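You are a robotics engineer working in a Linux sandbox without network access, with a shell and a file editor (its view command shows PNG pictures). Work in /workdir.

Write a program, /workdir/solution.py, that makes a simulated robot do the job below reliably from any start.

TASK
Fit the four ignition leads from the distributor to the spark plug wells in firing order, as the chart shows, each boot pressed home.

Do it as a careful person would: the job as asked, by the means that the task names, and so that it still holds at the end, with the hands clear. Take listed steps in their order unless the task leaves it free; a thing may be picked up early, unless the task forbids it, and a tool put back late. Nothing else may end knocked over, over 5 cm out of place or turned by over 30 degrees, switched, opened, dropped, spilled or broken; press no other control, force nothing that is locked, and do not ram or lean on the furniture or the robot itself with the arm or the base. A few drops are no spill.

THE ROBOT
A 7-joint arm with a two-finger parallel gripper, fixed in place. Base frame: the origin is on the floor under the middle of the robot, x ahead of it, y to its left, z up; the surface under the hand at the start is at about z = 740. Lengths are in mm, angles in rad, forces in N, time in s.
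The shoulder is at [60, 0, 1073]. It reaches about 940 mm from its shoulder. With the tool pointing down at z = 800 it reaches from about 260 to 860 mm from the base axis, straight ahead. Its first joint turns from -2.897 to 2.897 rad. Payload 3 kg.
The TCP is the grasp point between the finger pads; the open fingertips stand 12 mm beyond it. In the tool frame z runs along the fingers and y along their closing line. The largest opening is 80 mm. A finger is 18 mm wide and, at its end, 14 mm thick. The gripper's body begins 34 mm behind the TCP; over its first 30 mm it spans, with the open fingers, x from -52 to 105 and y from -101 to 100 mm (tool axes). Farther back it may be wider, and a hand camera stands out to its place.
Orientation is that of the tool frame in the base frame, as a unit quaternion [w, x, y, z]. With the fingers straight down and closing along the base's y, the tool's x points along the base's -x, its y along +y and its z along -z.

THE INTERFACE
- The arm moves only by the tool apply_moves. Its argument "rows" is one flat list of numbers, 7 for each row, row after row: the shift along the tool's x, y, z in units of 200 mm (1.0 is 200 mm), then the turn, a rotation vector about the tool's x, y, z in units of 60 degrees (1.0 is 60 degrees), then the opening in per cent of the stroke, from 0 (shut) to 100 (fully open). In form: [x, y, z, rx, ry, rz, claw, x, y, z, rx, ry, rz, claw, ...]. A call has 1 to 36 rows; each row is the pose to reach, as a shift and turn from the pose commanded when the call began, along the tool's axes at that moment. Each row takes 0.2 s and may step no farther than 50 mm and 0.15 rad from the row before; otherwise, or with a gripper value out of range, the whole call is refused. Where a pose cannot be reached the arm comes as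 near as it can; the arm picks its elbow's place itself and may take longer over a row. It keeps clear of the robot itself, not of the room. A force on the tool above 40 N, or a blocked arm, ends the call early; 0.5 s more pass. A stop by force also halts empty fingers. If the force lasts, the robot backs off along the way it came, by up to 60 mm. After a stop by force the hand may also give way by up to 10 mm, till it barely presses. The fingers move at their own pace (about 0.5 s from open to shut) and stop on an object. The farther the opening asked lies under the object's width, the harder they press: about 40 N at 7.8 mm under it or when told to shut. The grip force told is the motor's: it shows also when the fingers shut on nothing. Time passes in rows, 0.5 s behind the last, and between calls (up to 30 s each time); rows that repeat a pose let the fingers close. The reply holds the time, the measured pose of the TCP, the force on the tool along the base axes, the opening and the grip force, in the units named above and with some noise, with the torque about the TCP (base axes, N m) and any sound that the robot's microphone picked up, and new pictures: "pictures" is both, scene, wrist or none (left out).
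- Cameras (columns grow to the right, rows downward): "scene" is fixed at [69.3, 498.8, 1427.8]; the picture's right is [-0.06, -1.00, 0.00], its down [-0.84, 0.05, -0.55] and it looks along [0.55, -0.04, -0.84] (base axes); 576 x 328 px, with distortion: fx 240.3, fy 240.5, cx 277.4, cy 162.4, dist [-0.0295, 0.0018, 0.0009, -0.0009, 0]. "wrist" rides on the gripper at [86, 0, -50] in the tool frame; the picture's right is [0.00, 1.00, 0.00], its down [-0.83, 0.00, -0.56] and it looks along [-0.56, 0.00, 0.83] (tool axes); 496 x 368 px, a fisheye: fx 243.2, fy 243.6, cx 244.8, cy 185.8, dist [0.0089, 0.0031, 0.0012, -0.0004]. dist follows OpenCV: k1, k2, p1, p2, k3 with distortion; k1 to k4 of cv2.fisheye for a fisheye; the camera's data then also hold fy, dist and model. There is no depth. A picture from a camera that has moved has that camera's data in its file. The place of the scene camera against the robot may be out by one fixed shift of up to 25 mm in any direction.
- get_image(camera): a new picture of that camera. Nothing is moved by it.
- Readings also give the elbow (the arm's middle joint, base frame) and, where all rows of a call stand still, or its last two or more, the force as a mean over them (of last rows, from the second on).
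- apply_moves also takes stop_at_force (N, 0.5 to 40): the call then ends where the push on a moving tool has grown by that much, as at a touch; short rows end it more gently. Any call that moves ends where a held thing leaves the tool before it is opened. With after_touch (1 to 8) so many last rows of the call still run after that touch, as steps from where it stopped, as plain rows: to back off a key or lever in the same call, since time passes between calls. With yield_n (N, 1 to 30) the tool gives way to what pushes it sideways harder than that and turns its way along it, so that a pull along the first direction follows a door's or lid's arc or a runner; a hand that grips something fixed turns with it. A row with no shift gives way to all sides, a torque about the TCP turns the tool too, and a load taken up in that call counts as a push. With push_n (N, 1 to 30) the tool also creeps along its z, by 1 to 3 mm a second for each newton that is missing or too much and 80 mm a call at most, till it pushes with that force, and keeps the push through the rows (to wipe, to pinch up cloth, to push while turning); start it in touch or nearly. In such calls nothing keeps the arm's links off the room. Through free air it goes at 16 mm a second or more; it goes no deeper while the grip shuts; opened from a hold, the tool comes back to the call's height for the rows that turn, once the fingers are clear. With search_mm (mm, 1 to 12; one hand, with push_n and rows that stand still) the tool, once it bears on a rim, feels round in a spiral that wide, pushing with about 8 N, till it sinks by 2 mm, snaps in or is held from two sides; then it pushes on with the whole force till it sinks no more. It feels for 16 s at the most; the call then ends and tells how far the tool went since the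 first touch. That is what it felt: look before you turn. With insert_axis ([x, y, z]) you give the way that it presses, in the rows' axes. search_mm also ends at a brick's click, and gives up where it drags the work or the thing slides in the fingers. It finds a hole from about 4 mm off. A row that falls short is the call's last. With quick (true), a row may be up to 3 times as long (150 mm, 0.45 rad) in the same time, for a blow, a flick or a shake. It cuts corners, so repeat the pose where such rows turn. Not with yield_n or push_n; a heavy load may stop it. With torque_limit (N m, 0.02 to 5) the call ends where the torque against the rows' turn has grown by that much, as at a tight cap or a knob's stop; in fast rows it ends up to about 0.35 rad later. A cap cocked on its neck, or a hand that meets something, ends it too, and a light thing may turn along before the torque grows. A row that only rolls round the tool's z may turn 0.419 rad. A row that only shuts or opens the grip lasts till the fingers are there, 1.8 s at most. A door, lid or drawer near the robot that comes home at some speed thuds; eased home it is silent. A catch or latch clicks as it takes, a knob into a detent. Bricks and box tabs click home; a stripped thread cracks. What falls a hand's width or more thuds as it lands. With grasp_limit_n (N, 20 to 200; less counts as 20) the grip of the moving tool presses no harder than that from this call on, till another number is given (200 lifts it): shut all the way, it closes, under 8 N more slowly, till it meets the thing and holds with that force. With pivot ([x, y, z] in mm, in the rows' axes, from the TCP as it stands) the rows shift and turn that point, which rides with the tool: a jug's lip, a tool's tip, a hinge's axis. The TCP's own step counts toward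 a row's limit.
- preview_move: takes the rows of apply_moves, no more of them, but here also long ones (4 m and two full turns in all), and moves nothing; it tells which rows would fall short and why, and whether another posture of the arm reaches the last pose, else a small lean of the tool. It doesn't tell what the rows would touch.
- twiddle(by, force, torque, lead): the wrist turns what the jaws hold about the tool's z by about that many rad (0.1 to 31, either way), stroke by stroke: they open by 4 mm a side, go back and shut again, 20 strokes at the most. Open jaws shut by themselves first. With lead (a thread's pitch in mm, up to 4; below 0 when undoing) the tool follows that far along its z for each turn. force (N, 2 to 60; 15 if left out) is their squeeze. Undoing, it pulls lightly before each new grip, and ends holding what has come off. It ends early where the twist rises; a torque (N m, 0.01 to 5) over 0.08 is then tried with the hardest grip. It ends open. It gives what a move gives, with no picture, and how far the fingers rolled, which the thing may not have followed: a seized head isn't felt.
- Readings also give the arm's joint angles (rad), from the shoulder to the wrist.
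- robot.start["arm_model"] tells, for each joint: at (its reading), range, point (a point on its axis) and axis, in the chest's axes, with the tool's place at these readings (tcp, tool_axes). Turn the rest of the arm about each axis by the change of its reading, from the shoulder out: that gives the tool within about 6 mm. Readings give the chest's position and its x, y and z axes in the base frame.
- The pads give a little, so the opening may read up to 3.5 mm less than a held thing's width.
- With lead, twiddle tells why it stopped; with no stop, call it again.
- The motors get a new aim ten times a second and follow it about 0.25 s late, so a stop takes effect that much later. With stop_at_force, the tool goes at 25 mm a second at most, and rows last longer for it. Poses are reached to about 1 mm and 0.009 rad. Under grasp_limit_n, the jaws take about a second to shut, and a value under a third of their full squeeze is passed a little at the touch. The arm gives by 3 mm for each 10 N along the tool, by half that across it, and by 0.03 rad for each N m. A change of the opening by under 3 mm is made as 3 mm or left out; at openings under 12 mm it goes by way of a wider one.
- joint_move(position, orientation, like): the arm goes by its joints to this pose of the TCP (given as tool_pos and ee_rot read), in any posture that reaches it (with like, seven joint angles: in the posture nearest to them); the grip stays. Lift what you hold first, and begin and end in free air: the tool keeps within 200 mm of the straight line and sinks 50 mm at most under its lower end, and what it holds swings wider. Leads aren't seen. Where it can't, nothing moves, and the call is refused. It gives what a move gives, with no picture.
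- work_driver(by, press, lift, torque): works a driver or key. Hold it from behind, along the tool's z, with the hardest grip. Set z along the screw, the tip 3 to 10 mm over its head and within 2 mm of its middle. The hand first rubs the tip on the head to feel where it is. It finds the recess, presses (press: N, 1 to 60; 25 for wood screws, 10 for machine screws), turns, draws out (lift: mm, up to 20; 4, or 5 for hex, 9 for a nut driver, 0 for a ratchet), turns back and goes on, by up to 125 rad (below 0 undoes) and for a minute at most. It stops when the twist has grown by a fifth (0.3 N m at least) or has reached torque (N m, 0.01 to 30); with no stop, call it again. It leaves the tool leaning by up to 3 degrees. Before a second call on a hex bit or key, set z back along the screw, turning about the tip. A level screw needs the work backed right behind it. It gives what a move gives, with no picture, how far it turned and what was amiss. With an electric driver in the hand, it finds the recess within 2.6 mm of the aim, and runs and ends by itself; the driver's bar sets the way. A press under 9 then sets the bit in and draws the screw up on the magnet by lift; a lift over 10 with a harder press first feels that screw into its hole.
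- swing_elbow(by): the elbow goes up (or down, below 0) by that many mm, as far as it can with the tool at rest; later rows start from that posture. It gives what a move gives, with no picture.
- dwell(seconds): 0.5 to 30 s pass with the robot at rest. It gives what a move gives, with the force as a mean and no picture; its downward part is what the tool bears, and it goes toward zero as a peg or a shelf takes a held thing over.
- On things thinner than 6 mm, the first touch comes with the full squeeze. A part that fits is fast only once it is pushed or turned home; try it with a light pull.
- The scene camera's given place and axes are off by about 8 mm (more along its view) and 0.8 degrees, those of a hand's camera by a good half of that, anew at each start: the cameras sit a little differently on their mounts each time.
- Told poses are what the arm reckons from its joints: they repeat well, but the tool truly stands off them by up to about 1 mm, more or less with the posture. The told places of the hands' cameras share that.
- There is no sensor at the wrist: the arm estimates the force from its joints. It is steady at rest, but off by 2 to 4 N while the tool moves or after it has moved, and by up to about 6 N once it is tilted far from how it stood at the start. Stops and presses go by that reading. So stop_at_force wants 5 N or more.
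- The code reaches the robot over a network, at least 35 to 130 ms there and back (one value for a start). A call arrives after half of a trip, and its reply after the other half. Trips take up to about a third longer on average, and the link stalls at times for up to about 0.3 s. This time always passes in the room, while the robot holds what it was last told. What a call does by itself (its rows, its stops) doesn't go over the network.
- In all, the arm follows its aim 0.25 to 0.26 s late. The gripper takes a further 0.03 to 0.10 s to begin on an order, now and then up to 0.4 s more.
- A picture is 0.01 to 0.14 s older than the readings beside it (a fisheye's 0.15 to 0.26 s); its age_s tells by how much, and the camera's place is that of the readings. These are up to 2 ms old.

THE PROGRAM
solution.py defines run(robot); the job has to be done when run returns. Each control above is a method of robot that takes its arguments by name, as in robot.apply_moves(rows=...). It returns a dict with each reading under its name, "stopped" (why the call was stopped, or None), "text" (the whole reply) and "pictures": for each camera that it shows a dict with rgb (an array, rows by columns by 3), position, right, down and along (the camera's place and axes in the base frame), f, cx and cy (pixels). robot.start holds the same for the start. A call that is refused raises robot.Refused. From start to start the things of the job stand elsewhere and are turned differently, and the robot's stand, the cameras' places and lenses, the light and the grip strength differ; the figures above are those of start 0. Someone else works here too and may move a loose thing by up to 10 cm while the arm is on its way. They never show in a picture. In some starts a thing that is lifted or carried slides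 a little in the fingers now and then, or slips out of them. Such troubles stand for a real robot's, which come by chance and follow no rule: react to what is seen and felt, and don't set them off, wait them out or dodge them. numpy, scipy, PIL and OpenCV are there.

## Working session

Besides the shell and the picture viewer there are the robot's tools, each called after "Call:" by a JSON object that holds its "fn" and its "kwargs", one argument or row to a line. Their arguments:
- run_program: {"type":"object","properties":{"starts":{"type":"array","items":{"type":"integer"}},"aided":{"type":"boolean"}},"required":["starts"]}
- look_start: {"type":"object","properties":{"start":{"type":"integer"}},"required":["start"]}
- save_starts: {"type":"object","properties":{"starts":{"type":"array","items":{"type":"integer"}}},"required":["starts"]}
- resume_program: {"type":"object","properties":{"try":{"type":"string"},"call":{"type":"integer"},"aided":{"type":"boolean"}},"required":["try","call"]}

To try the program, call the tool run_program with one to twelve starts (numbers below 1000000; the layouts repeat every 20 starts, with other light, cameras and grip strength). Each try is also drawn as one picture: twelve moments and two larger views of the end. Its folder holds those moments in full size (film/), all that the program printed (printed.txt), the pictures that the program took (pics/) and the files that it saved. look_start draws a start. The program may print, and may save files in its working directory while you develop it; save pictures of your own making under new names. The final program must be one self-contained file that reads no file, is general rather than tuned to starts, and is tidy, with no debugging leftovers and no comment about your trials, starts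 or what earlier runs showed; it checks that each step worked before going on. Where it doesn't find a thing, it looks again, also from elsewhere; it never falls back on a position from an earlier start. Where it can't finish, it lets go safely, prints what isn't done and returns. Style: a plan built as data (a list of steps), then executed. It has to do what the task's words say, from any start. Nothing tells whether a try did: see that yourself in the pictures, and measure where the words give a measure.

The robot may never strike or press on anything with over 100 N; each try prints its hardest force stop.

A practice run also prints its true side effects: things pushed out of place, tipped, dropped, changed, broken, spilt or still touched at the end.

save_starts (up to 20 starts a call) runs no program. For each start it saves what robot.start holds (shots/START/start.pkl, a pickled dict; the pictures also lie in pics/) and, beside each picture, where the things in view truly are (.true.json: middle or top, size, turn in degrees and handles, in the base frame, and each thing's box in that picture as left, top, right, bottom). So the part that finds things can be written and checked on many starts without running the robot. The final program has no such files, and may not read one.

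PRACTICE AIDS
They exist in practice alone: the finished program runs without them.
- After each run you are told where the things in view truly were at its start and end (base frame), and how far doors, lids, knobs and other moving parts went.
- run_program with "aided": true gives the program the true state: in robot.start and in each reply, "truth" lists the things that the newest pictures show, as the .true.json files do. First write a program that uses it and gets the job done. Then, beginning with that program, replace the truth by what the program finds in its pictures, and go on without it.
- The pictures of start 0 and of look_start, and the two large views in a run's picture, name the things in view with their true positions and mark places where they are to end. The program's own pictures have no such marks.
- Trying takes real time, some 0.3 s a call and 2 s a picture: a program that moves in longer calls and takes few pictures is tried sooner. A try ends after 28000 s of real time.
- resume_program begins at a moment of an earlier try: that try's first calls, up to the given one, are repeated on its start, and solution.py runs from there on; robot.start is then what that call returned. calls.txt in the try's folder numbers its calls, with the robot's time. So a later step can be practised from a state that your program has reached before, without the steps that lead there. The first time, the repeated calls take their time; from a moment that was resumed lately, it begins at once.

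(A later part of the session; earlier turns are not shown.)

```bash
cd /workdir && cat src/d_leads.py src/e_room.py
```

```text
# ---------------------------------------------------------------- finding the leads

BOOT_BACK = 34.0  # from a boot's shoulder back to where the cable leaves it
CABLE_RADIUS = 3.5
CABLE_LENGTH = 344.0
TRACE_STEP = 8.0
LEAST_SUPPORT = 0.12


@dataclass(frozen=True)
class Kind:
    name: str
    radius: float
    tip_radius: float
    tip_length: float
    tip_colour: str


PLUG = Kind("plug boot", 9.5, 6.0, 28.0, "rubber")
PIN = Kind("distributor boot", 8.0, 3.25, 15.0, "brass")
CABLE = Kind("cable", CABLE_RADIUS, CABLE_RADIUS, 8.0, "cable")  # a piece of cable is taken like a thin boot


def other_kind(kind):
    return PIN if kind is PLUG else PLUG


@dataclass(eq=False)
class Boot:
    """A boot by the middle of its shoulder and the direction of its tip."""
    kind: Kind
    shoulder: np.ndarray
    axis: np.ndarray

    def at(self, along):
        return self.shoulder + np.multiply.outer(along, self.axis)

    @property
    def tip(self):
        return self.at(self.kind.tip_length)

    @property
    def tail(self):
        return self.at(-BOOT_BACK)

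    @property
    def row(self):
        return np.concatenate([self.at(-12), self.axis])

    def balls(self):
        body, tip = span(-27, -3, 6), span(4, self.kind.tip_length - 4, 6)
        radii = np.repeat([self.kind.radius, self.kind.tip_radius], [len(body), len(tip)])
        return np.column_stack([self.at(np.concatenate([body, tip])), radii])

    def corners(self):
        """Points round the body, for masking it."""
        ring = level(span(0, 330, 30) * DEG)[:, :2] @ across(self.axis)
        rings = (0, self.kind.radius), (8 - BOOT_BACK, self.kind.radius), (2 - BOOT_BACK, CABLE_RADIUS)
        return np.concatenate([self.at(along) + radius * ring for along, radius in rings])

    def raised(self, height):
        return Boot(self.kind, self.shoulder + height * UP, self.axis)

    def into(self, pose):
        return Boot(self.kind, (self.shoulder - pose[0]) @ pose[1], self.axis @ pose[1])

    def out_of(self, pose):
        return Boot(self.kind, pose[0] + pose[1] @ self.shoulder, pose[1] @ self.axis)


@dataclass(eq=False)
class Lead:
    """A lead's boots by their kind, as far as they were seen, and its cable's centre line from the first of them."""
    boots: dict
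    line: np.ndarray
    grasps: Counter = field(default_factory=Counter)  # how often each boot was taken on the engine

    @property
    def side(self):
        """1 if the cable runs off to the left of the plug boot, seen from its tip and from above, else -1."""
        plug = self.boots.get(PLUG) or self.boots[PIN]
        return 1 if np.cross(plug.axis, plug.shoulder - self.line[-4:].mean(0))[2] > 0 else -1

    @property
    def is_relaxed(self):
        """Whether the lead lies in the shape in which it will hang, with its boots side by side."""
        if len(self.boots) < 2:
            return False
        plug, pin = self.boots[PLUG], self.boots[PIN]
        outward, gap = self.side * unit(np.cross(plug.axis, UP)), pin.tail - plug.tail
        return gap @ outward > 20 and -33 < gap @ plug.axis < 18 and -15 * DEG < np.arctan2(pin.axis @ outward, pin.axis @ plug.axis) < 36 * DEG

    @property
    def huddling(self):
        """How surely (0 to 1) the boots will hang close together, as they do where the loop is bent toward the plug boot."""
        return ramp(self.side * self.bulk()[1], 0.15, 0) if self.is_relaxed else 0

    def bulk(self, up=UP):
        """Where the cable lies from the plug boot: along its axis, across it, and toward a hand that comes from up."""
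        axis = self.boots[PLUG].axis
        sideways = unit(np.cross(axis, up))
        return np.array([axis, sideways, np.cross(sideways, axis)]) @ unit(self.line.mean(0) - self.line[0])

    def cable_pieces(self):
        """Pieces of the cable, each pointing to the nearer boot."""
        return [Boot(CABLE, line[index], unit(line[index] - line[index + 4]))
                for index in (3, 9, 15, 19) for line in (self.line, self.line[::-1])]

    def lies_under(self, other):
        """Whether the other lead crosses over this one."""
        mine, others = (np.concatenate([lead.cable_balls()] + [boot.balls() for boot in lead.boots.values()]) for lead in (self, other))
        apart = others[:, None] - mine
        crossing = norm(apart[..., :2]) < 6
        return crossing.any() and apart[crossing, 2].mean() > 0

    def cable_balls(self):
        points = np.concatenate([self.line, (self.line[1:] + self.line[:-1]) / 2])
        return np.column_stack([points, np.full(len(points), CABLE_RADIUS)])


def boot_of(kind, row):
    return Boot(kind, row[:3] + 12 * unit(row[3:]), unit(row[3:]))


def arch(first, second):
    """The likely line of the cable between two boots that stand upright."""
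    angles, chord = span(0, 180, 4)[:, None] * DEG, second.tail - first.tail
    height = np.sqrt(max(CABLE_LENGTH ** 2 - 1.2 * norm(chord) ** 2, 0)) / 2.15
    return first.tail + chord * (1 - np.cos(angles)) / 2 + height * np.sin(angles) * UP


def box_distance(points, low, high):
    excess = np.maximum(np.array(low) - points, points - np.array(high))
    return norm(np.maximum(excess, 0)) + np.minimum(excess.max(-1), 0)


def solid_gap(local):
    """The distance from points in the engine frame to the valve cover or the table."""
    return np.minimum(box_distance(local, (-158, -45, -80), (158, 45, 0)), local[..., 2] + COVER_HEIGHT)


def directions(count):
    """Unit vectors spread evenly over the sphere."""
    height = 1 - (2 * np.arange(count) + 1) / count
    return np.sqrt(1 - height ** 2)[:, None] * level(2.39996 * np.arange(count)) + height[:, None] * UP


class Sight:
    """Several views of the room as it stands, and what they show together."""

    def __init__(self, views, engine):
        self.views, self.engine = views, engine

    def trust(self, view, points):
        """How much a view tells about these points: nothing if they are hidden, less from afar."""
        eye = self.engine.local(view.position)
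        ray = self.engine.local(points) - eye + 1e-6
        weight = view.sample(view.seen, points) * np.maximum(ramp(norm(ray), 540, 320), 0.08)
        for box in (((-158, -45, -80), (158, 45, -2)), ((-33, 85, -80), (33, 151, 9))):
            near, far = np.sort((np.array(box).reshape(2, *[1] * (ray.ndim - 1), 3) - eye) / ray, 0)
            weight = weight * (np.maximum(near.max(-1), 0) > np.minimum(far.min(-1), 1))
        return weight

    def vote(self, colour, points, doubt=0.3, along=None):
        """The share of the views that show this colour class at each point, or on a line along a direction."""
        weights = [self.trust(view, points) for view in self.views]
        if along is not None:
            weights = [weight * ramp(norm(np.cross(along, unit(points - view.position))), 0.1, 0.6)
                       for view, weight in zip(self.views, weights)]
        votes = sum(w * view.sample(getattr(view, colour), points) for view, w in zip(self.views, weights))
        return votes / (sum(weights) + doubt)

    def boot_match(self, kind, rows):
        """How well (up to 1) a boot shows in each of these poses, given as its middle and axis."""
        axis = unit(rows[:, 3:])
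        shoulder = rows[:, :3] + 12 * axis
        radius, length = kind.radius, kind.tip_length
        terms = (("rubber", lattice((-25, -14, -3), (-0.7 * radius, 0.7 * radius)), 0.3),
                 (kind.tip_colour, lattice(length * np.array([0.35, 0.6, 0.82]), [0]), 0.2),
                 ("cable", lattice((-37, -43), [0]), 0.25),
                 ("rubber", lattice((-20, -7), (-radius - 3.5, radius + 3.5)), -0.11),
                 ("rubber", np.concatenate([lattice([length / 2], (-kind.tip_radius - 5, kind.tip_radius + 5)),
                                            lattice([length + 5], (-2, 2))]), -0.14))
        totals, weights = np.zeros((len(terms), len(rows))), np.full((len(terms), len(rows)), 0.2)
        for view in self.views:
            toward = unit(view.position - shoulder)
            side, facing = np.cross(toward, axis), np.sum(toward * axis, 1)[:, None]
            trust = self.trust(view, rows[:, :3])[:, None]
            for index, (colour, pattern, share) in enumerate(terms):
                evidence = 2 * getattr(view, colour) - view.seen + view.cable * (share > 0 and colour != "cable")
                along = pattern[:, 0]
                points = shoulder[:, None] + pattern[:, :1] * axis[:, None] + pattern[:, 1:] * unit(side)[:, None]
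                beyond = np.maximum(along, -26 - along)
                peeping = ramp(beyond * norm(side)[:, None] - radius * np.abs(facing), -1, 2)
                weight = trust * np.where((beyond > 0) & (along * facing < 0), peeping, 1)
                totals[index] += (weight * view.sample(evidence, points)).mean(1)
                weights[index] += weight.mean(1)
        sunk = -solid_gap(self.engine.local(shoulder + length * axis))
        return [share for _, _, share in terms] @ (totals / weights) + 0.05 * ramp(sunk, -4, -1.5) - 0.35 * ramp(sunk, 1, 9)

    def search(self, kind, seeds, keep=8):
        """The boots that the best of these seed poses lead to, each with its score, the best first."""
        random = np.random.default_rng(0)
        rows = seeds[np.argsort(-self.boot_match(kind, seeds))[:keep]]
        for size in np.geomspace(4, 0.7, 7):
            moves = random.normal(size=(60, 6)) * np.repeat([size, size / 22], 3) * (np.arange(60) > 0)[:, None]
            tried = rows[:, None] + moves
            values = self.boot_match(kind, tried.reshape(-1, 6)).reshape(len(rows), -1)
            rows, scores = tried[np.arange(len(rows)), values.argmax(1)], values.max(1)
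        return [(boot_of(kind, rows[index]), scores[index]) for index in np.argsort(-scores)]

    def seeds_among(self, places, axes):
        """The poses, at these places and with these axes, that show rubber with a cable behind it."""
        places = places[self.vote("rubber", places) > 0.55]
        seeds = np.hstack([np.repeat(places, len(axes), 0), np.tile(axes, (len(places), 1))])
        return seeds[self.vote("cable", seeds[:, :3] - 28 * seeds[:, 3:]) > 0.4]

    def boots_among(self, places, kinds=(PLUG, PIN)):
        """All boots whose middle lies at one of these places."""
        seeds, found = self.seeds_among(places, np.concatenate([directions(160), level(span(0, 350, 10) * DEG)])), []
        for kind in kinds if len(seeds) else ():
            scores = self.boot_match(kind, seeds)
            while scores.max() > 0.25:
                near = norm(seeds[:, :3] - seeds[scores.argmax(), :3]) < 17
                found.append(self.search(kind, seeds[near], keep=6)[0])
                scores[near] = 0
        boots = []
        for boot, score in sorted(found, key=lambda pair: -pair[1]):
            if score > 0.55 and all(norm(boot.balls()[:, None, :3] - other.balls()[:, :3]).min() > 7 for other in boots):
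                boots.append(boot)
                note("    found", boot.kind.name, self.engine.local(boot.shoulder), boot.axis @ self.engine.axes, score)  # DEV
        return [self.laid_flat(self.refine(boot)) for boot in boots]

    def leads_among(self, places):
        """All leads that have a boot at one of these places; boots are paired by the cable that shows between them."""
        boots, leads = self.boots_among(places), []
        pairs = [Lead({PLUG: plug, PIN: pin}, self.trace(plug, pin)) for plug, pin in permutations(boots, 2)
                 if plug.kind is PLUG and pin.kind is PIN and norm(plug.tail - pin.tail) < CABLE_LENGTH - 40]
        note("    pairs", [(round(norm(lead.line[0] - lead.line[-1])), round(self.support(lead), 2)) for lead in pairs])  # DEV
        merits = {lead: self.support(lead) + 0.12 * lead.is_relaxed for lead in pairs if any(map(self.is_clear, lead.boots.values()))}
        for lead in sorted(merits, key=merits.get, reverse=True):
            if merits[lead] > LEAST_SUPPORT and all(boot in boots for boot in lead.boots.values()):
                boots = [boot for boot in boots if boot not in lead.boots.values()]
                leads.append(lead)
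        return leads + [Lead({boot.kind: boot}, self.trace(boot)) for boot in boots if self.is_clear(boot)]

    def is_clear(self, boot):
        return self.search(boot.kind, boot.row[None])[0][1] > 0.66

    def support(self, lead):
        """How well a lead's line follows a cable from boot to boot, without gaps or kinks."""
        votes = self.vote("ridge", np.linspace(lead.line[:-1], lead.line[1:], 3, endpoint=False))
        kinks = np.sum(np.diff(lead.line, 2, axis=0) ** 2) / TRACE_STEP ** 2
        gap = norm(lead.line[-1] - list(lead.boots.values())[-1].tail)
        return (votes.mean() + votes.min()) / 2 - kinks / 15 - gap / 100

    def laid_flat(self, boot):
        """A boot that all but lies on the table is taken to lie on it."""
        middle, height = boot.at(-12), self.engine.origin[2] - COVER_HEIGHT + boot.kind.radius
        if abs(boot.axis[2]) > 0.11 or middle[2] > height + 4.5:
            return boot
        return boot_of(boot.kind, np.array([*middle[:2], height, *boot.axis[:2], 0]))

    def refine(self, boot, stiffness=0.25):
        """Fit a boot's outline to the edges in the views; stiffness holds it to its pose so far."""

        def moved(x):
            return boot_of(boot.kind, boot.row + x / [1, 1, 1, 25, 25, 25])

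        def misfit(x):
            errors = [weight * np.sum((view.project(outline(moved(x), view)[0]) - pixels) * normals, 1)
                      for view, pixels, normals, weight in edges]
            return np.concatenate(errors + [stiffness * x])

        x = np.zeros(6)
        for reach in (2.6, 1.8, 1.3):
            edges = []
            for view in self.views:
                points, outward, usable = outline(moved(x), view)
                pixels, normals, strength = nearest_edges(view, points, outward, reach)
                edges.append((view, pixels, normals, usable * strength * (self.trust(view, points) > 0.3)))
            x = least_squares(misfit, x, loss="soft_l1", f_scale=0.4).x
        return moved(x)

    def standout(self, seat, other_boots):
        """How far a boot stands out of its seat, told by where its cable begins."""
        rises, total = span(-3, seat.kind.tip_length - 2, 0.25), 0
        for view in self.views:
            toward = unit(view.position - seat.tail)
            points = seat.at(-BOOT_BACK - rises[:, None] - span(-4, 4, 0.5)) + CABLE_RADIUS * unit(toward * [1, 1, 0])
            open_sight = other_boots(points[:, ::8, None] + span(15, 90, 5)[:, None] * toward).min((1, 2)) > 0
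            weight = open_sight * self.trust(view, points).min(1) * ramp(norm(toward[:2]), 0.25, 0.6)
            total = total + weight * ramp(view.sample(view.cable, points) @ np.sign(span(-4, 4, 0.5)) / 8, 0.3, 1)
        note("    standout", seat.kind.name, rises[total.argmax()], total.max())  # DEV
        return max(rises[total.argmax()], 0) if total.max() > 0.3 else 0

    def presence(self, boot):
        """How well (up to 2) rubber, with a cable coming out of it, shows where this boot should be."""
        body, cable = boot.at(span(-30, -14, 4)), boot.at(span(-46, -38, 4))
        terms = (("rubber", body, 1), ("cable", body, 0.5), ("cable", cable, 1))
        return sum(share * self.vote(colour, points, 0.01).mean() for colour, points, share in terms)

    def trace(self, boot, other=None):
        """Follow the cable from a boot, toward its other boot if that is known; gives its centre line."""
        bends = np.concatenate([[[0, 0]]] + [size * level(span(0, 315, 45) * DEG + size)[:, :2] for size in (0.17, 0.4)])
        lines, headings, scores = boot.tail[None, None], -boot.axis[None], np.zeros(1)
        for remaining in span(CABLE_LENGTH - TRACE_STEP, 0, -TRACE_STEP):
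            first, second = across(headings)
            tried = unit(headings[:, None] + bends[:, :1] * first[:, None] + bends[:, 1:] * second[:, None])
            points = lines[:, -1:] + TRACE_STEP * tried
            gains = self.vote("ridge", points, 0.8, tried) - 0.5 * norm(bends) ** 2
            gains -= ramp(self.engine.local(points)[..., 2] + COVER_HEIGHT, 3, -2)
            if other is not None:
                lead_in = min(remaining, 12)
                gains -= np.maximum(norm(points - other.at(-BOOT_BACK - lead_in)) - remaining + lead_in - 8, 0) / 10
            totals = (scores[:, None] + gains).ravel()
            order = np.argsort(-totals)
            order = order[np.sort(np.unique(points.reshape(-1, 3)[order] // 2.5, axis=0, return_index=True)[1])][:120]
            lines = np.concatenate([lines[order // len(bends)], points.reshape(-1, 1, 3)[order]], 1)
            headings, scores = tried.reshape(-1, 3)[order], totals[order]
        return lines[0]


def outline(boot, view):
    """Points on a boot's outline in a view, the outward direction at each, and which of them can show."""
    kind, axis = boot.kind, boot.axis
    toward = unit(view.position - boot.shoulder)
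    side = unit(np.cross(axis, toward))
    front = np.cross(side, axis)
    facing, broadside = toward @ axis, toward @ front
    along = np.concatenate([np.linspace(-23, -3, 7), np.linspace(3, kind.tip_length - 4, 7), [-37]])
    radii = np.repeat([kind.radius, kind.tip_radius, CABLE_RADIUS], [7, 7, 1])[:, None]
    beyond = np.where(along > 0, along, -26 - along)
    behind_body = (along * facing < 0) & (radii[:, 0] < kind.radius)
    usable = ~behind_body | (beyond * broadside > kind.radius * abs(facing))
    end_on = unit(boot.tip - view.position) @ axis
    onward = axis * np.sqrt(1 - end_on ** 2) + front * end_on
    ends = [boot.at(kind.tip_length - 3) + (kind.tip_radius - 3) * np.sign(end_on) * front + 3 * onward,
            boot.tail + CABLE_RADIUS * front,
            boot.shoulder + (kind.tip_radius if facing > 0 else kind.radius) * front]
    end_use = [2.0 * (facing > -0.8), 2.0 * (-0.9 < facing < 0.6), 2.0 * (kind is PIN and abs(facing) < 0.8)]
    return (np.concatenate([boot.at(along) + radii * side, boot.at(along) - radii * side, ends]),
            np.array([side] * len(along) + [-side] * len(along) + [onward, onward, onward]),
            np.concatenate([usable, usable, end_use]))


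def nearest_edges(view, points, outward, reach):
    """The strongest edge within reach (mm) of each point, the normal in the picture, and its strength."""
    pixels = view.project(points)
    per_mm = view.project(points + outward) - pixels
    normals = unit(per_mm)
    width = np.maximum(reach * norm(per_mm), 1.5)[:, None] * span(-1, 1, 0.05)
    line = pixels[:, None] + width[..., None] * normals[:, None]
    contrast = norm(pick(view.opponent, line + 0.8 * normals[:, None]) - pick(view.opponent, line - 0.8 * normals[:, None]))
    best = contrast.argmax(1)
    inside = (best > 0) & (best < width.shape[1] - 1)
    return line[np.arange(len(line)), best], normals, inside * ramp(contrast.max(1), 5, 22)


# ---------------------------------------------------------------- room for the hand

CAMERA_PLACE = np.array([86.0, 0.0, -50.0])
CAMERA_SIGHT = unit([-0.56, 0.0, 0.83])


def balls(radius, *ticks):
    centres = lattice(*ticks)
    return np.column_stack([centres, np.full(len(centres), float(radius))])


def hand_balls(opening):
    """Balls (x, y, z, radius in the tool frame) that fill the fingers, and those that fill the rest."""
    sides = np.array([-1, 1])
    gap = opening / 2
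    fingers = [balls(4, (-5.5, 5.5), np.outer(sides, [gap + 4, gap + 10]).ravel(), (-3, 8.5)),
               balls(6, (-4, 4), sides * (gap + 15), [-12]),
               balls(6, (-4.5, 4.5), sides * (gap + 21), [-25]),
               balls(10, [0], sides * (gap + 14), [-21])]
    body = [balls(12, (-10, 10), span(-92, 92, 23), [-45]),
            balls(27, [0], span(-78, 78, 26), (-62, -90)),
            balls(10, (-30, -44), (-10, 10), (-58, -82)),
            balls(25, [98], [0], [-67]),
            balls(16, [68], [0], [-84]), balls(16, [44], [0], [-96]),
            balls(48, [0], [0], (-135, -170)), balls(72, [0], [0], (-215, -260))]
    return np.concatenate(fingers), np.concatenate(body)


def post_distance(points, top, radius):
    """The distance to an upright cylinder that ends at this top."""
    side, above = norm(points[..., :2] - top[:2]) - radius, points[..., 2] - top[2]
    return np.hypot(np.maximum(side, 0), np.maximum(above, 0)) + np.minimum(np.maximum(side, above), 0)


class Room:
    """What the hand must not strike: table, engine and chart, and what it should not brush: the leads."""

    def __init__(self):
        self.engine = self.sockets = self.chart = self.chart_half_width = self.off_table = None
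        self.seats = {}  # (a lead's number, kind) -> the boot as it sits when home
        self.fitted = {}  # number -> the lead, once one of its boots is in its seat
        self.loose = []
        self.missed = []  # the poses of the latest grasps that came to nothing

    def place(self, engine, chart=None):
        """Note where the engine stands; until the chart is found, all the room behind the engine counts as taken."""
        self.engine = engine
        self.chart = chart or Frame(engine.world([0, 165, -COVER_HEIGHT]), engine.azimuth)
        self.chart_half_width = 212.0 if chart else 330.0

    @property
    def leads(self):
        return [*self.fitted.values(), *self.loose]

    def is_home(self, number, kind):
        return number in self.fitted and self.fitted[number].boots.get(kind) is self.seats[number, kind]

    def is_entered(self, number, kind):
        boot, mouth = self.fitted[number].boots.get(kind), self.seats[number, kind].shoulder
        return boot is not None and norm((boot.tip - mouth)[:2]) < 3 and boot.tip[2] < mouth[2] - 1.5

    def burial(self, lead):
        """How much a loose lead lies under others; below 0 for one that lies on the engine."""
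        under = sum(lead.lies_under(other) for other in self.loose if other is not lead)
        return 60 * under - max(lead.line[:, 2].max() - self.table - 15, 0)

    @property
    def table(self):
        return self.engine.origin[2] - COVER_HEIGHT

    def map_table(self, sight):
        """Note the places round the engine where the green table top does not show."""
        ticks = span(-720, 720, 16), span(-400, 400, 16)
        places = self.engine.world(lattice(*ticks, [-COVER_HEIGHT]))
        top = (sight.vote("green", places, 0.05) > 0.4) | (self.engine_distance(places) < 40)
        top = ndimage.binary_closing(top.reshape(len(ticks[0]), -1), iterations=3)
        self.off_table = places[~ndimage.binary_fill_holes(top).ravel()]

    def table_margin(self, points):
        return cKDTree(self.off_table[:, :2]).query(points[..., :2])[0]

    def engine_distance(self, points):
        local = self.engine.local(points)
        return np.min([box_distance(local, (-159, -46, -80), (159, 46, 0)),
                       box_distance(local, (-164, -54, -80), (164, 51, -22)),
                       box_distance(local, (-186, -73, -80), (186, 172, -58)),
                       box_distance(local, (-52, 98, -80), (0, 138, -12)),
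                       post_distance(local, np.array([0, 118, 10]), 42),
                       post_distance(np.abs(local - [0, 118, -80]), np.array([20, 20, 107]), 11)], 0)

    def chart_distance(self, points):
        u, v, z = np.moveaxis(self.chart.local(points), -1, 0)
        face = z * np.sin(CHART_LEAN) - v * np.cos(CHART_LEAN)
        return np.max([face, np.abs(u) - self.chart_half_width, z - 270, v - 210], 0) - 6

    def solid_distance(self, points):
        return np.min([points[..., 2] - self.table, self.engine_distance(points), self.chart_distance(points)], 0)

    def boot_distance(self, but=None):
        """Tells the distance to the boots and to the roots of their cables, which yield only a few mm."""
        boots = [boot for lead in self.leads for boot in lead.boots.values() if boot is not but]
        roots = [np.column_stack([boot.at(span(-60, -40, 5)), np.full(5, -4)]) for boot in boots]
        return ball_distance([boot.balls() for boot in boots] + roots)

    def cable_distance(self, but=None):
        return ball_distance([lead.cable_balls() for lead in self.leads if lead is not but])

    def any_distance(self):
        parts = self.solid_distance, self.boot_distance(), self.cable_distance()
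        return lambda points: np.min([distance(points) for distance in parts], 0)


def ball_distance(groups):
    """A function that gives the distance from points to the nearest of these balls, up to about 120 mm."""
    spheres = np.concatenate(groups + [np.zeros((1, 4))])
    tree, radii = cKDTree(spheres[:, :3]), np.append(spheres[:, 3], 0)

    def distance(points):
        gaps, nearest = tree.query(points, distance_upper_bound=120)
        return np.minimum(gaps, 120) - radii[nearest]

    return distance


def carried(places, axes, points):
    """Tool-frame points at each of many poses."""
    return places[:, None] + points[:, :3] @ axes.transpose(0, 2, 1)


def clearance(distance, places, axes, parts):
    """The least gap between these balls and what the distance function describes, at each pose."""
    return (distance(carried(places, axes, parts)) - parts[:, 3]).min(1)
```

```bash
cd /workdir && cat src/f_arm.py src/g_touch.py
```

```text
# ---------------------------------------------------------------- the arm

STANCES = np.array([(0, 0)] + [(side * swivel, -side * roll) for swivel, roll in (
    (1.2, 0.8), (1.15, 2.3), (0.6, 0.4), (0.3, 1.8), (1.7, 1.0), (2.1, 1.2)) for side in (1, -1)])  # joints 3 and 5


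class Kinematics:
    """The arm's joints, for sorting out many poses at once."""

    def __init__(self, start):
        model, chest = start["arm_model"], np.array(start["chest position"])
        self.home = np.array(model["at"])
        self.low, self.high = np.array(model["range"]).T
        self.points, self.axes = np.array(model["point"]) + chest, unit(model["axis"])
        self.tcp, self.tool_axes = np.array(model["tcp"]) + chest, np.array(model["tool_axes"]).T
        self.shoulder = self.points[0]
        self.mast = np.array([-157, 150 * np.sign(start["pictures"]["scene"]["position"][1])])

    def forward(self, joints):
        rotation, shift = np.tile(np.eye(3), (len(joints), 1, 1)), np.zeros((len(joints), 3))
        points, axes = [], []
        for point, axis, angle in zip(self.points, self.axes, (joints - self.home).T[..., None, None]):
            points.append(rotation @ point + shift)
            axes.append(rotation @ axis)
            skew = np.cross(np.eye(3), axis)
            rotation = rotation @ (np.eye(3) + np.sin(angle) * skew + (1 - np.cos(angle)) * (skew @ skew))
            shift = points[-1] - rotation @ point
        return rotation @ self.tcp + shift, rotation @ self.tool_axes, np.stack(points, 1), np.stack(axes, 1)

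    def solve(self, places, axes, joints, rounds=30):
        """The joint angles for these poses that lie nearest to the given ones, and what error is left."""
        for _ in range(rounds):
            tcp, tool_axes, points, hinges = self.forward(joints)
            twist = np.cross(tool_axes, axes, axis=-2).sum(2) / 2
            cosine = (np.sum(tool_axes * axes, (1, 2)) - 1) / 2
            error = np.hstack([(places - tcp) / 300, unit(twist) * np.arctan2(norm(twist), cosine)[:, None]])
            lever = np.concatenate([np.cross(hinges, tcp[:, None] - points) / 300, hinges], 2)
            step = lever @ np.linalg.solve(lever.transpose(0, 2, 1) @ lever + 1e-3 * np.eye(6), error[..., None])
            joints = np.clip(joints + step[..., 0] / np.maximum(1, np.abs(step).max(1) / 0.4), self.low, self.high)
        return joints, norm(error)

    def ease(self, joints, error):
        """How far postures are from the joints' ends, a straight wrist or arm, a low elbow and the camera's mast."""
        to_ends = np.minimum(joints - self.low, self.high - joints).min(1)
        elbow = self.forward(joints)[2][:, 3]
        room = np.min([to_ends, np.abs(joints[:, 5]), joints[:, 3] - 0.55, (elbow[:, 2] - self.shoulder[2] + 40) / 250,
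                       (norm(elbow[:, :2] - self.mast) - 110) / 200], 0)
        return np.where(error < 0.01, np.minimum(room, 0.5), -1)

    def trail(self, places, axes, joints):
        """The least ease on each path (a row of poses) when it is begun in these postures."""
        ease = 1
        for knot in range(places.shape[1]):
            joints, error = self.solve(places[:, knot], axes[:, knot], joints, rounds=3)
            ease = np.minimum(ease, self.ease(joints, error))
        return ease

    def postures(self, places, axes, stances=STANCES):
        """For each path, the best posture to begin it in and its least ease on the way."""
        count = len(stances)
        swivel, roll = np.tile(stances, (len(places), 1)).T
        places, axes = np.repeat(places, count, 0), np.repeat(axes, count, 0)
        seeds = np.tile([0, 0, 0, 2.1, 0, 0.9, 0], (len(places), 1))
        seeds[:, 0], seeds[:, 1] = azimuth_of(places[:, 0] - self.shoulder) - swivel, 0.2 + 0.5 * np.abs(swivel)
        seeds[:, 2], seeds[:, 4] = swivel, roll
        left = self.forward(seeds)[1].transpose(0, 2, 1) @ axes[:, 0]
        middle = (self.low[6] + self.high[6]) / 2
        seeds[:, 6] = middle + wrap(np.arctan2(left[:, 1, 0] - left[:, 0, 1], left[:, 0, 0] + left[:, 1, 1]) - middle)
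        first, _ = self.solve(places[:, 0], axes[:, 0], np.clip(seeds, self.low, self.high))
        ease = self.trail(places, axes, first)
        best = (np.minimum(ease, 0.35) - 0.04 * np.abs(swivel) - 0.02 * np.abs(roll)).reshape(-1, count).argmax(1)
        best += np.arange(0, len(ease), count)
        return first[best], ease[best]

    def upright(self, joints):
        """The postures near these with the upper arm upright and the hand high: between them the way is always open."""
        bearing, _, _, heading = self.polar(*self.forward(joints)[:2]).T[:4]
        postures = np.tile([0, 0.02, 0, 1.45, 0, 1.67, 0], (len(joints), 1))
        postures[:, 0], postures[:, 2], postures[:, 6] = joints[:, 0], bearing - joints[:, 0], -heading
        return np.clip(postures, self.low + 0.1, self.high - 0.1)

    def stops(self, start, goal):
        """Postures on the straight way between two, so close that the tool neither dips nor bulges much between them."""
        places = self.forward(np.linspace(start, goal, 13))[0]
        dip, bulge = places[[0, -1], 2].min() - places[:, 2].min(), norm(places - np.linspace(places[0], places[-1], 13)).max()
        if dip < 25 and bulge < 120 and np.abs((goal - start) * [1, 1, 1, 1, 0.7, 1, 0.35]).max() < 1.2:
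            return [goal]
        return self.stops(start, (start + goal) / 2) + self.stops((start + goal) / 2, goal)

    def polar(self, places, axes):
        """Poses as bearing, reach and height round the shoulder, heading off the bearing, and tilt."""
        offset = places - self.shoulder
        bearing = azimuth_of(offset)
        heading = azimuth_of(-(turn(swing(axes[..., 2], -UP)) @ axes)[..., 0])
        tilt = rotvec_of(lean(heading, 0).transpose(0, 2, 1) @ axes)
        return np.column_stack([bearing, norm(offset[:, :2]), places[:, 2],
                                wrap(heading - bearing - np.pi / 4) + np.pi / 4, tilt])

    def arc(self, start, goal, shares):
        """Poses at these shares of a way that goes round the shoulder and keeps the wrist within its turn."""
        first, last = self.polar(np.array([start[0], goal[0]]), np.array([start[1], goal[1]]))
        way = first + np.outer(shares, last - first)
        places = self.shoulder * [1, 1, 0] + way[:, 1:2] * level(way[:, 0]) + way[:, 2:3] * UP
        return list(zip(places, lean(way[:, 0] + way[:, 3], 0) @ turn(way[:, 4:])))


class Arm:
    """The robot's controls. A pose is a pair: the TCP's place and the tool's axes as columns."""

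    def __init__(self, robot):
        self.robot, self.reading = robot, robot.start
        self.kinematics = Kinematics(robot.start)
        self.opening = 80.0
        self.mount, self.gains = np.zeros(7), np.ones(3)  # corrections for the wrist camera
        self.heard = Counter()  # how many boots have snapped home and popped out so far

    @property
    def pose(self):
        w, x, y, z = self.reading["ee_rot"]
        return np.array(self.reading["tool_pos"], float), Rotation.from_quat([x, y, z, w]).as_matrix()

    @property
    def force(self):
        return np.array(self.reading.get("mean force", self.reading["contact_force"]), float)

    @property
    def joints(self):
        return np.array(self.reading["joint angles"], float)

    @property
    def width(self):
        return self.reading["gripper_width"]

    @property
    def holding(self):
        return self.opening == 0 and self.width > 2

    def listen(self, reply):
        self.heard.update(sound for sound in ("snap", "pop") if sound in reply["text"])
        return reply

    def offsets(self, path):
        """The shifts and turns, along the tool's axes, from the present pose to those of a path."""
        place, axes = self.pose
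        offsets = [np.zeros(6)]
        for goal, goal_axes in path:
            short = rotvec_of(axes.T @ goal_axes)
            rotvec = min((short, short - 2 * np.pi * unit(short)), key=lambda r: norm(r - offsets[-1][3:]))
            offsets.append(np.concatenate([(goal - place) @ axes, rotvec]))
        return np.array(offsets)

    def rows(self, offsets):
        scaled = np.column_stack([offsets / np.repeat([200, np.pi / 3], 3), np.full(len(offsets), self.opening / 0.8)])
        return scaled.ravel().tolist()

    def can_follow(self, path):
        offsets = self.offsets(path)[1:]
        offsets = offsets[np.unique(np.linspace(0, len(offsets) - 1, 36).round().astype(int))]
        try:
            reply = self.robot.preview_move(rows=self.rows(offsets))
        except self.robot.Refused as refusal:
            note("preview refused", refusal)  # DEV
            return False
        if "would fall short" in reply: note("preview", reply["text"][:200])  # DEV
        return "would fall short" not in reply

    def follow(self, path, step=40.0, swivel=0.13, rest=0, **options):
        """Go through these poses by at most step and swivel in a row; False if a touch ended it."""
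        while True:
            knots, rows, owners = self.offsets(path), [], []
            for index, (start, goal) in enumerate(zip(knots, knots[1:])):
                change = goal - start
                count = int(np.ceil(max(norm(change[:3]) / step, norm(change[3:]) / swivel, 1)))
                rows += list(np.linspace(start, goal, count + 1)[1:])
                owners += [index] * count
            room = 36 - rest
            rows = rows[:room]
            self.reading = self.listen(self.robot.apply_moves(rows=self.rows(np.array(rows + rows[-1:] * rest)), **options))
            note_move(self, path)  # DEV
            if self.reading["stopped"]:
                return False
            if len(owners) <= room:
                return True
            path = path[owners[room]:]

    def travel(self, path, **options):
        """Follow a path through free air to its end."""
        if not self.follow(path, **options):
            raise Trouble(f"the arm was stopped: {self.reading['stopped']}")
        if norm(self.pose[0] - path[-1][0]) > 25:
            raise Trouble("the arm fell short")

    def swing_to(self, pose, joints):
        """Go by the joints to a pose, in this posture."""
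        x, y, z, w = Rotation.from_matrix(pose[1]).as_quat().tolist()
        self.reading = self.listen(self.robot.joint_move(position=pose[0].tolist(), orientation=[w, x, y, z], like=joints.tolist()))
        note_move(self, [pose])  # DEV
        if self.reading["stopped"]:
            raise Trouble(f"the arm was stopped: {self.reading['stopped']}")

    def set_jaws(self, opening):
        self.opening = opening
        self.follow([self.pose], rest=2)

    def photo(self, camera="wrist"):
        reply = self.listen(self.robot.get_image(camera=camera))
        picture = reply["pictures"][camera]
        note_picture(self, camera, picture, reply)  # DEV
        if camera == "scene":
            return View(picture)
        picture = dict(picture, rgb=(picture["rgb"] * self.gains).astype(np.float32))
        return View(picture, self.pose, hand_outline(self.pose, self.width)).remount(self.mount)



# ---------------------------------------------------------------- feeling for a seat's mouth

PLAY = 0.7  # between a tip and the wall of its hole
ROUNDING = 3.0  # the radius of a tip's edge
DAB_DEPTH = 9.0
RIM_RADII = {PLUG: np.inf, PIN: 10.5}  # beyond which a tip slides off what lies round the mouth


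def bell(x):
    """A bell curve with long tails."""
    return (1 + x * x / 3) ** -2


def sinking(kind, offsets, slopes):
    """How far the middle of a tip sinks under a hole's rim, so far off its middle and leaning so along x."""
    hole, flat = kind.tip_radius + PLAY, kind.tip_radius - ROUNDING
    rim = hole * level(span(0, 345, 15) * DEG)[:, :2] - offsets[:, None]
    beyond = norm(rim) - kind.tip_radius
    edge = ROUNDING - np.sqrt(ROUNDING ** 2 - np.clip(beyond + ROUNDING, 0, ROUNDING) ** 2)
    wall = np.maximum(beyond, 0) / np.maximum(slopes[:, None] * unit(rim)[..., 0], 0.02)
    on_face = np.hypot(offsets[:, 0] + flat * np.sign(slopes), offsets[:, 1]) > hole
    on_rim = (edge + wall - rim[..., 0] * slopes[:, None]).min(1)
    return np.where(on_face, -flat * np.abs(slopes), np.minimum(on_rim, DAB_DEPTH))


class Hunch:
    """The odds of how a boot truly sits in the hand: its tip ahead, aside and along, and its lean."""

    def __init__(self, held, seat):
        self.held, self.seat = held, seat
        self.directions = np.array([-hand_side(held.axis), [0, 1, 0]])
        self.ticks = span(-18, 18, 0.3), span(-3.6, 3.6, 0.3), span(-21, 21, 3) * DEG, span(-9.8, 18.2, 0.35)
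        ahead, aside, leaning, along = np.meshgrid(*self.ticks, indexing="ij", sparse=True)
        lever = GRIP_BACK + held.kind.tip_length
        slide = along + lever * leaning ** 2 / 2
        self.odds = ((bell(leaning / 0.03) + 0.05 * bell(leaning / 0.15)) * bell((ahead + lever * leaning) / 1.5)
                     * bell(aside / 0.6) * (bell(slide / 1.2) + 0.02 * bell(slide / 8)))

    def best(self):
        """The boot in the tool frame as it most likely sits."""
        odds = ndimage.gaussian_filter(self.odds, (1.5, 1.5, 0, 0))
        row, column = np.unravel_index(odds.sum((2, 3)).argmax(), odds.shape[:2])
        leaning = np.average(self.ticks[2], weights=odds[row, column].sum(1))
        along = np.average(self.ticks[3], weights=odds[row, column].sum(0))
        tip = self.held.tip + np.array([self.ticks[0][row], self.ticks[1][column]]) @ self.directions + along * self.held.axis
        axis = unit(self.held.axis - np.tan(leaning) * self.directions[0])
        return Boot(self.held.kind, tip - self.held.kind.tip_length * axis, axis)

    def learn(self, pose, touched):
        """Take in that, with the hand in this pose, the tip met something or hung in the air outside the mouth."""
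        boot, directions = self.held.out_of(pose), self.directions @ pose[1].T
        flat = unit(directions * [1, 1, 0])
        cases = lattice(*self.ticks[:3])
        tips = boot.tip + cases[:, :2] @ directions - self.seat.shoulder
        heights, off_rim = tips[:, 2:] - self.ticks[3], norm(tips[:, :2])[:, None] > RIM_RADII[boot.kind]
        sunk = sinking(boot.kind, tips @ flat.T, np.tan(cases[:, 2] - np.arcsin(boot.axis @ flat[0])))[:, None]
        spread = 0.2 + 0.15 * np.maximum(sunk, 0) + 2 * off_rim
        chances = bell((heights + sunk) / spread) / spread if touched else off_rim | (heights > -1)
        self.odds *= (chances + 0.002).reshape(self.odds.shape)
        self.odds /= self.odds.sum()
```

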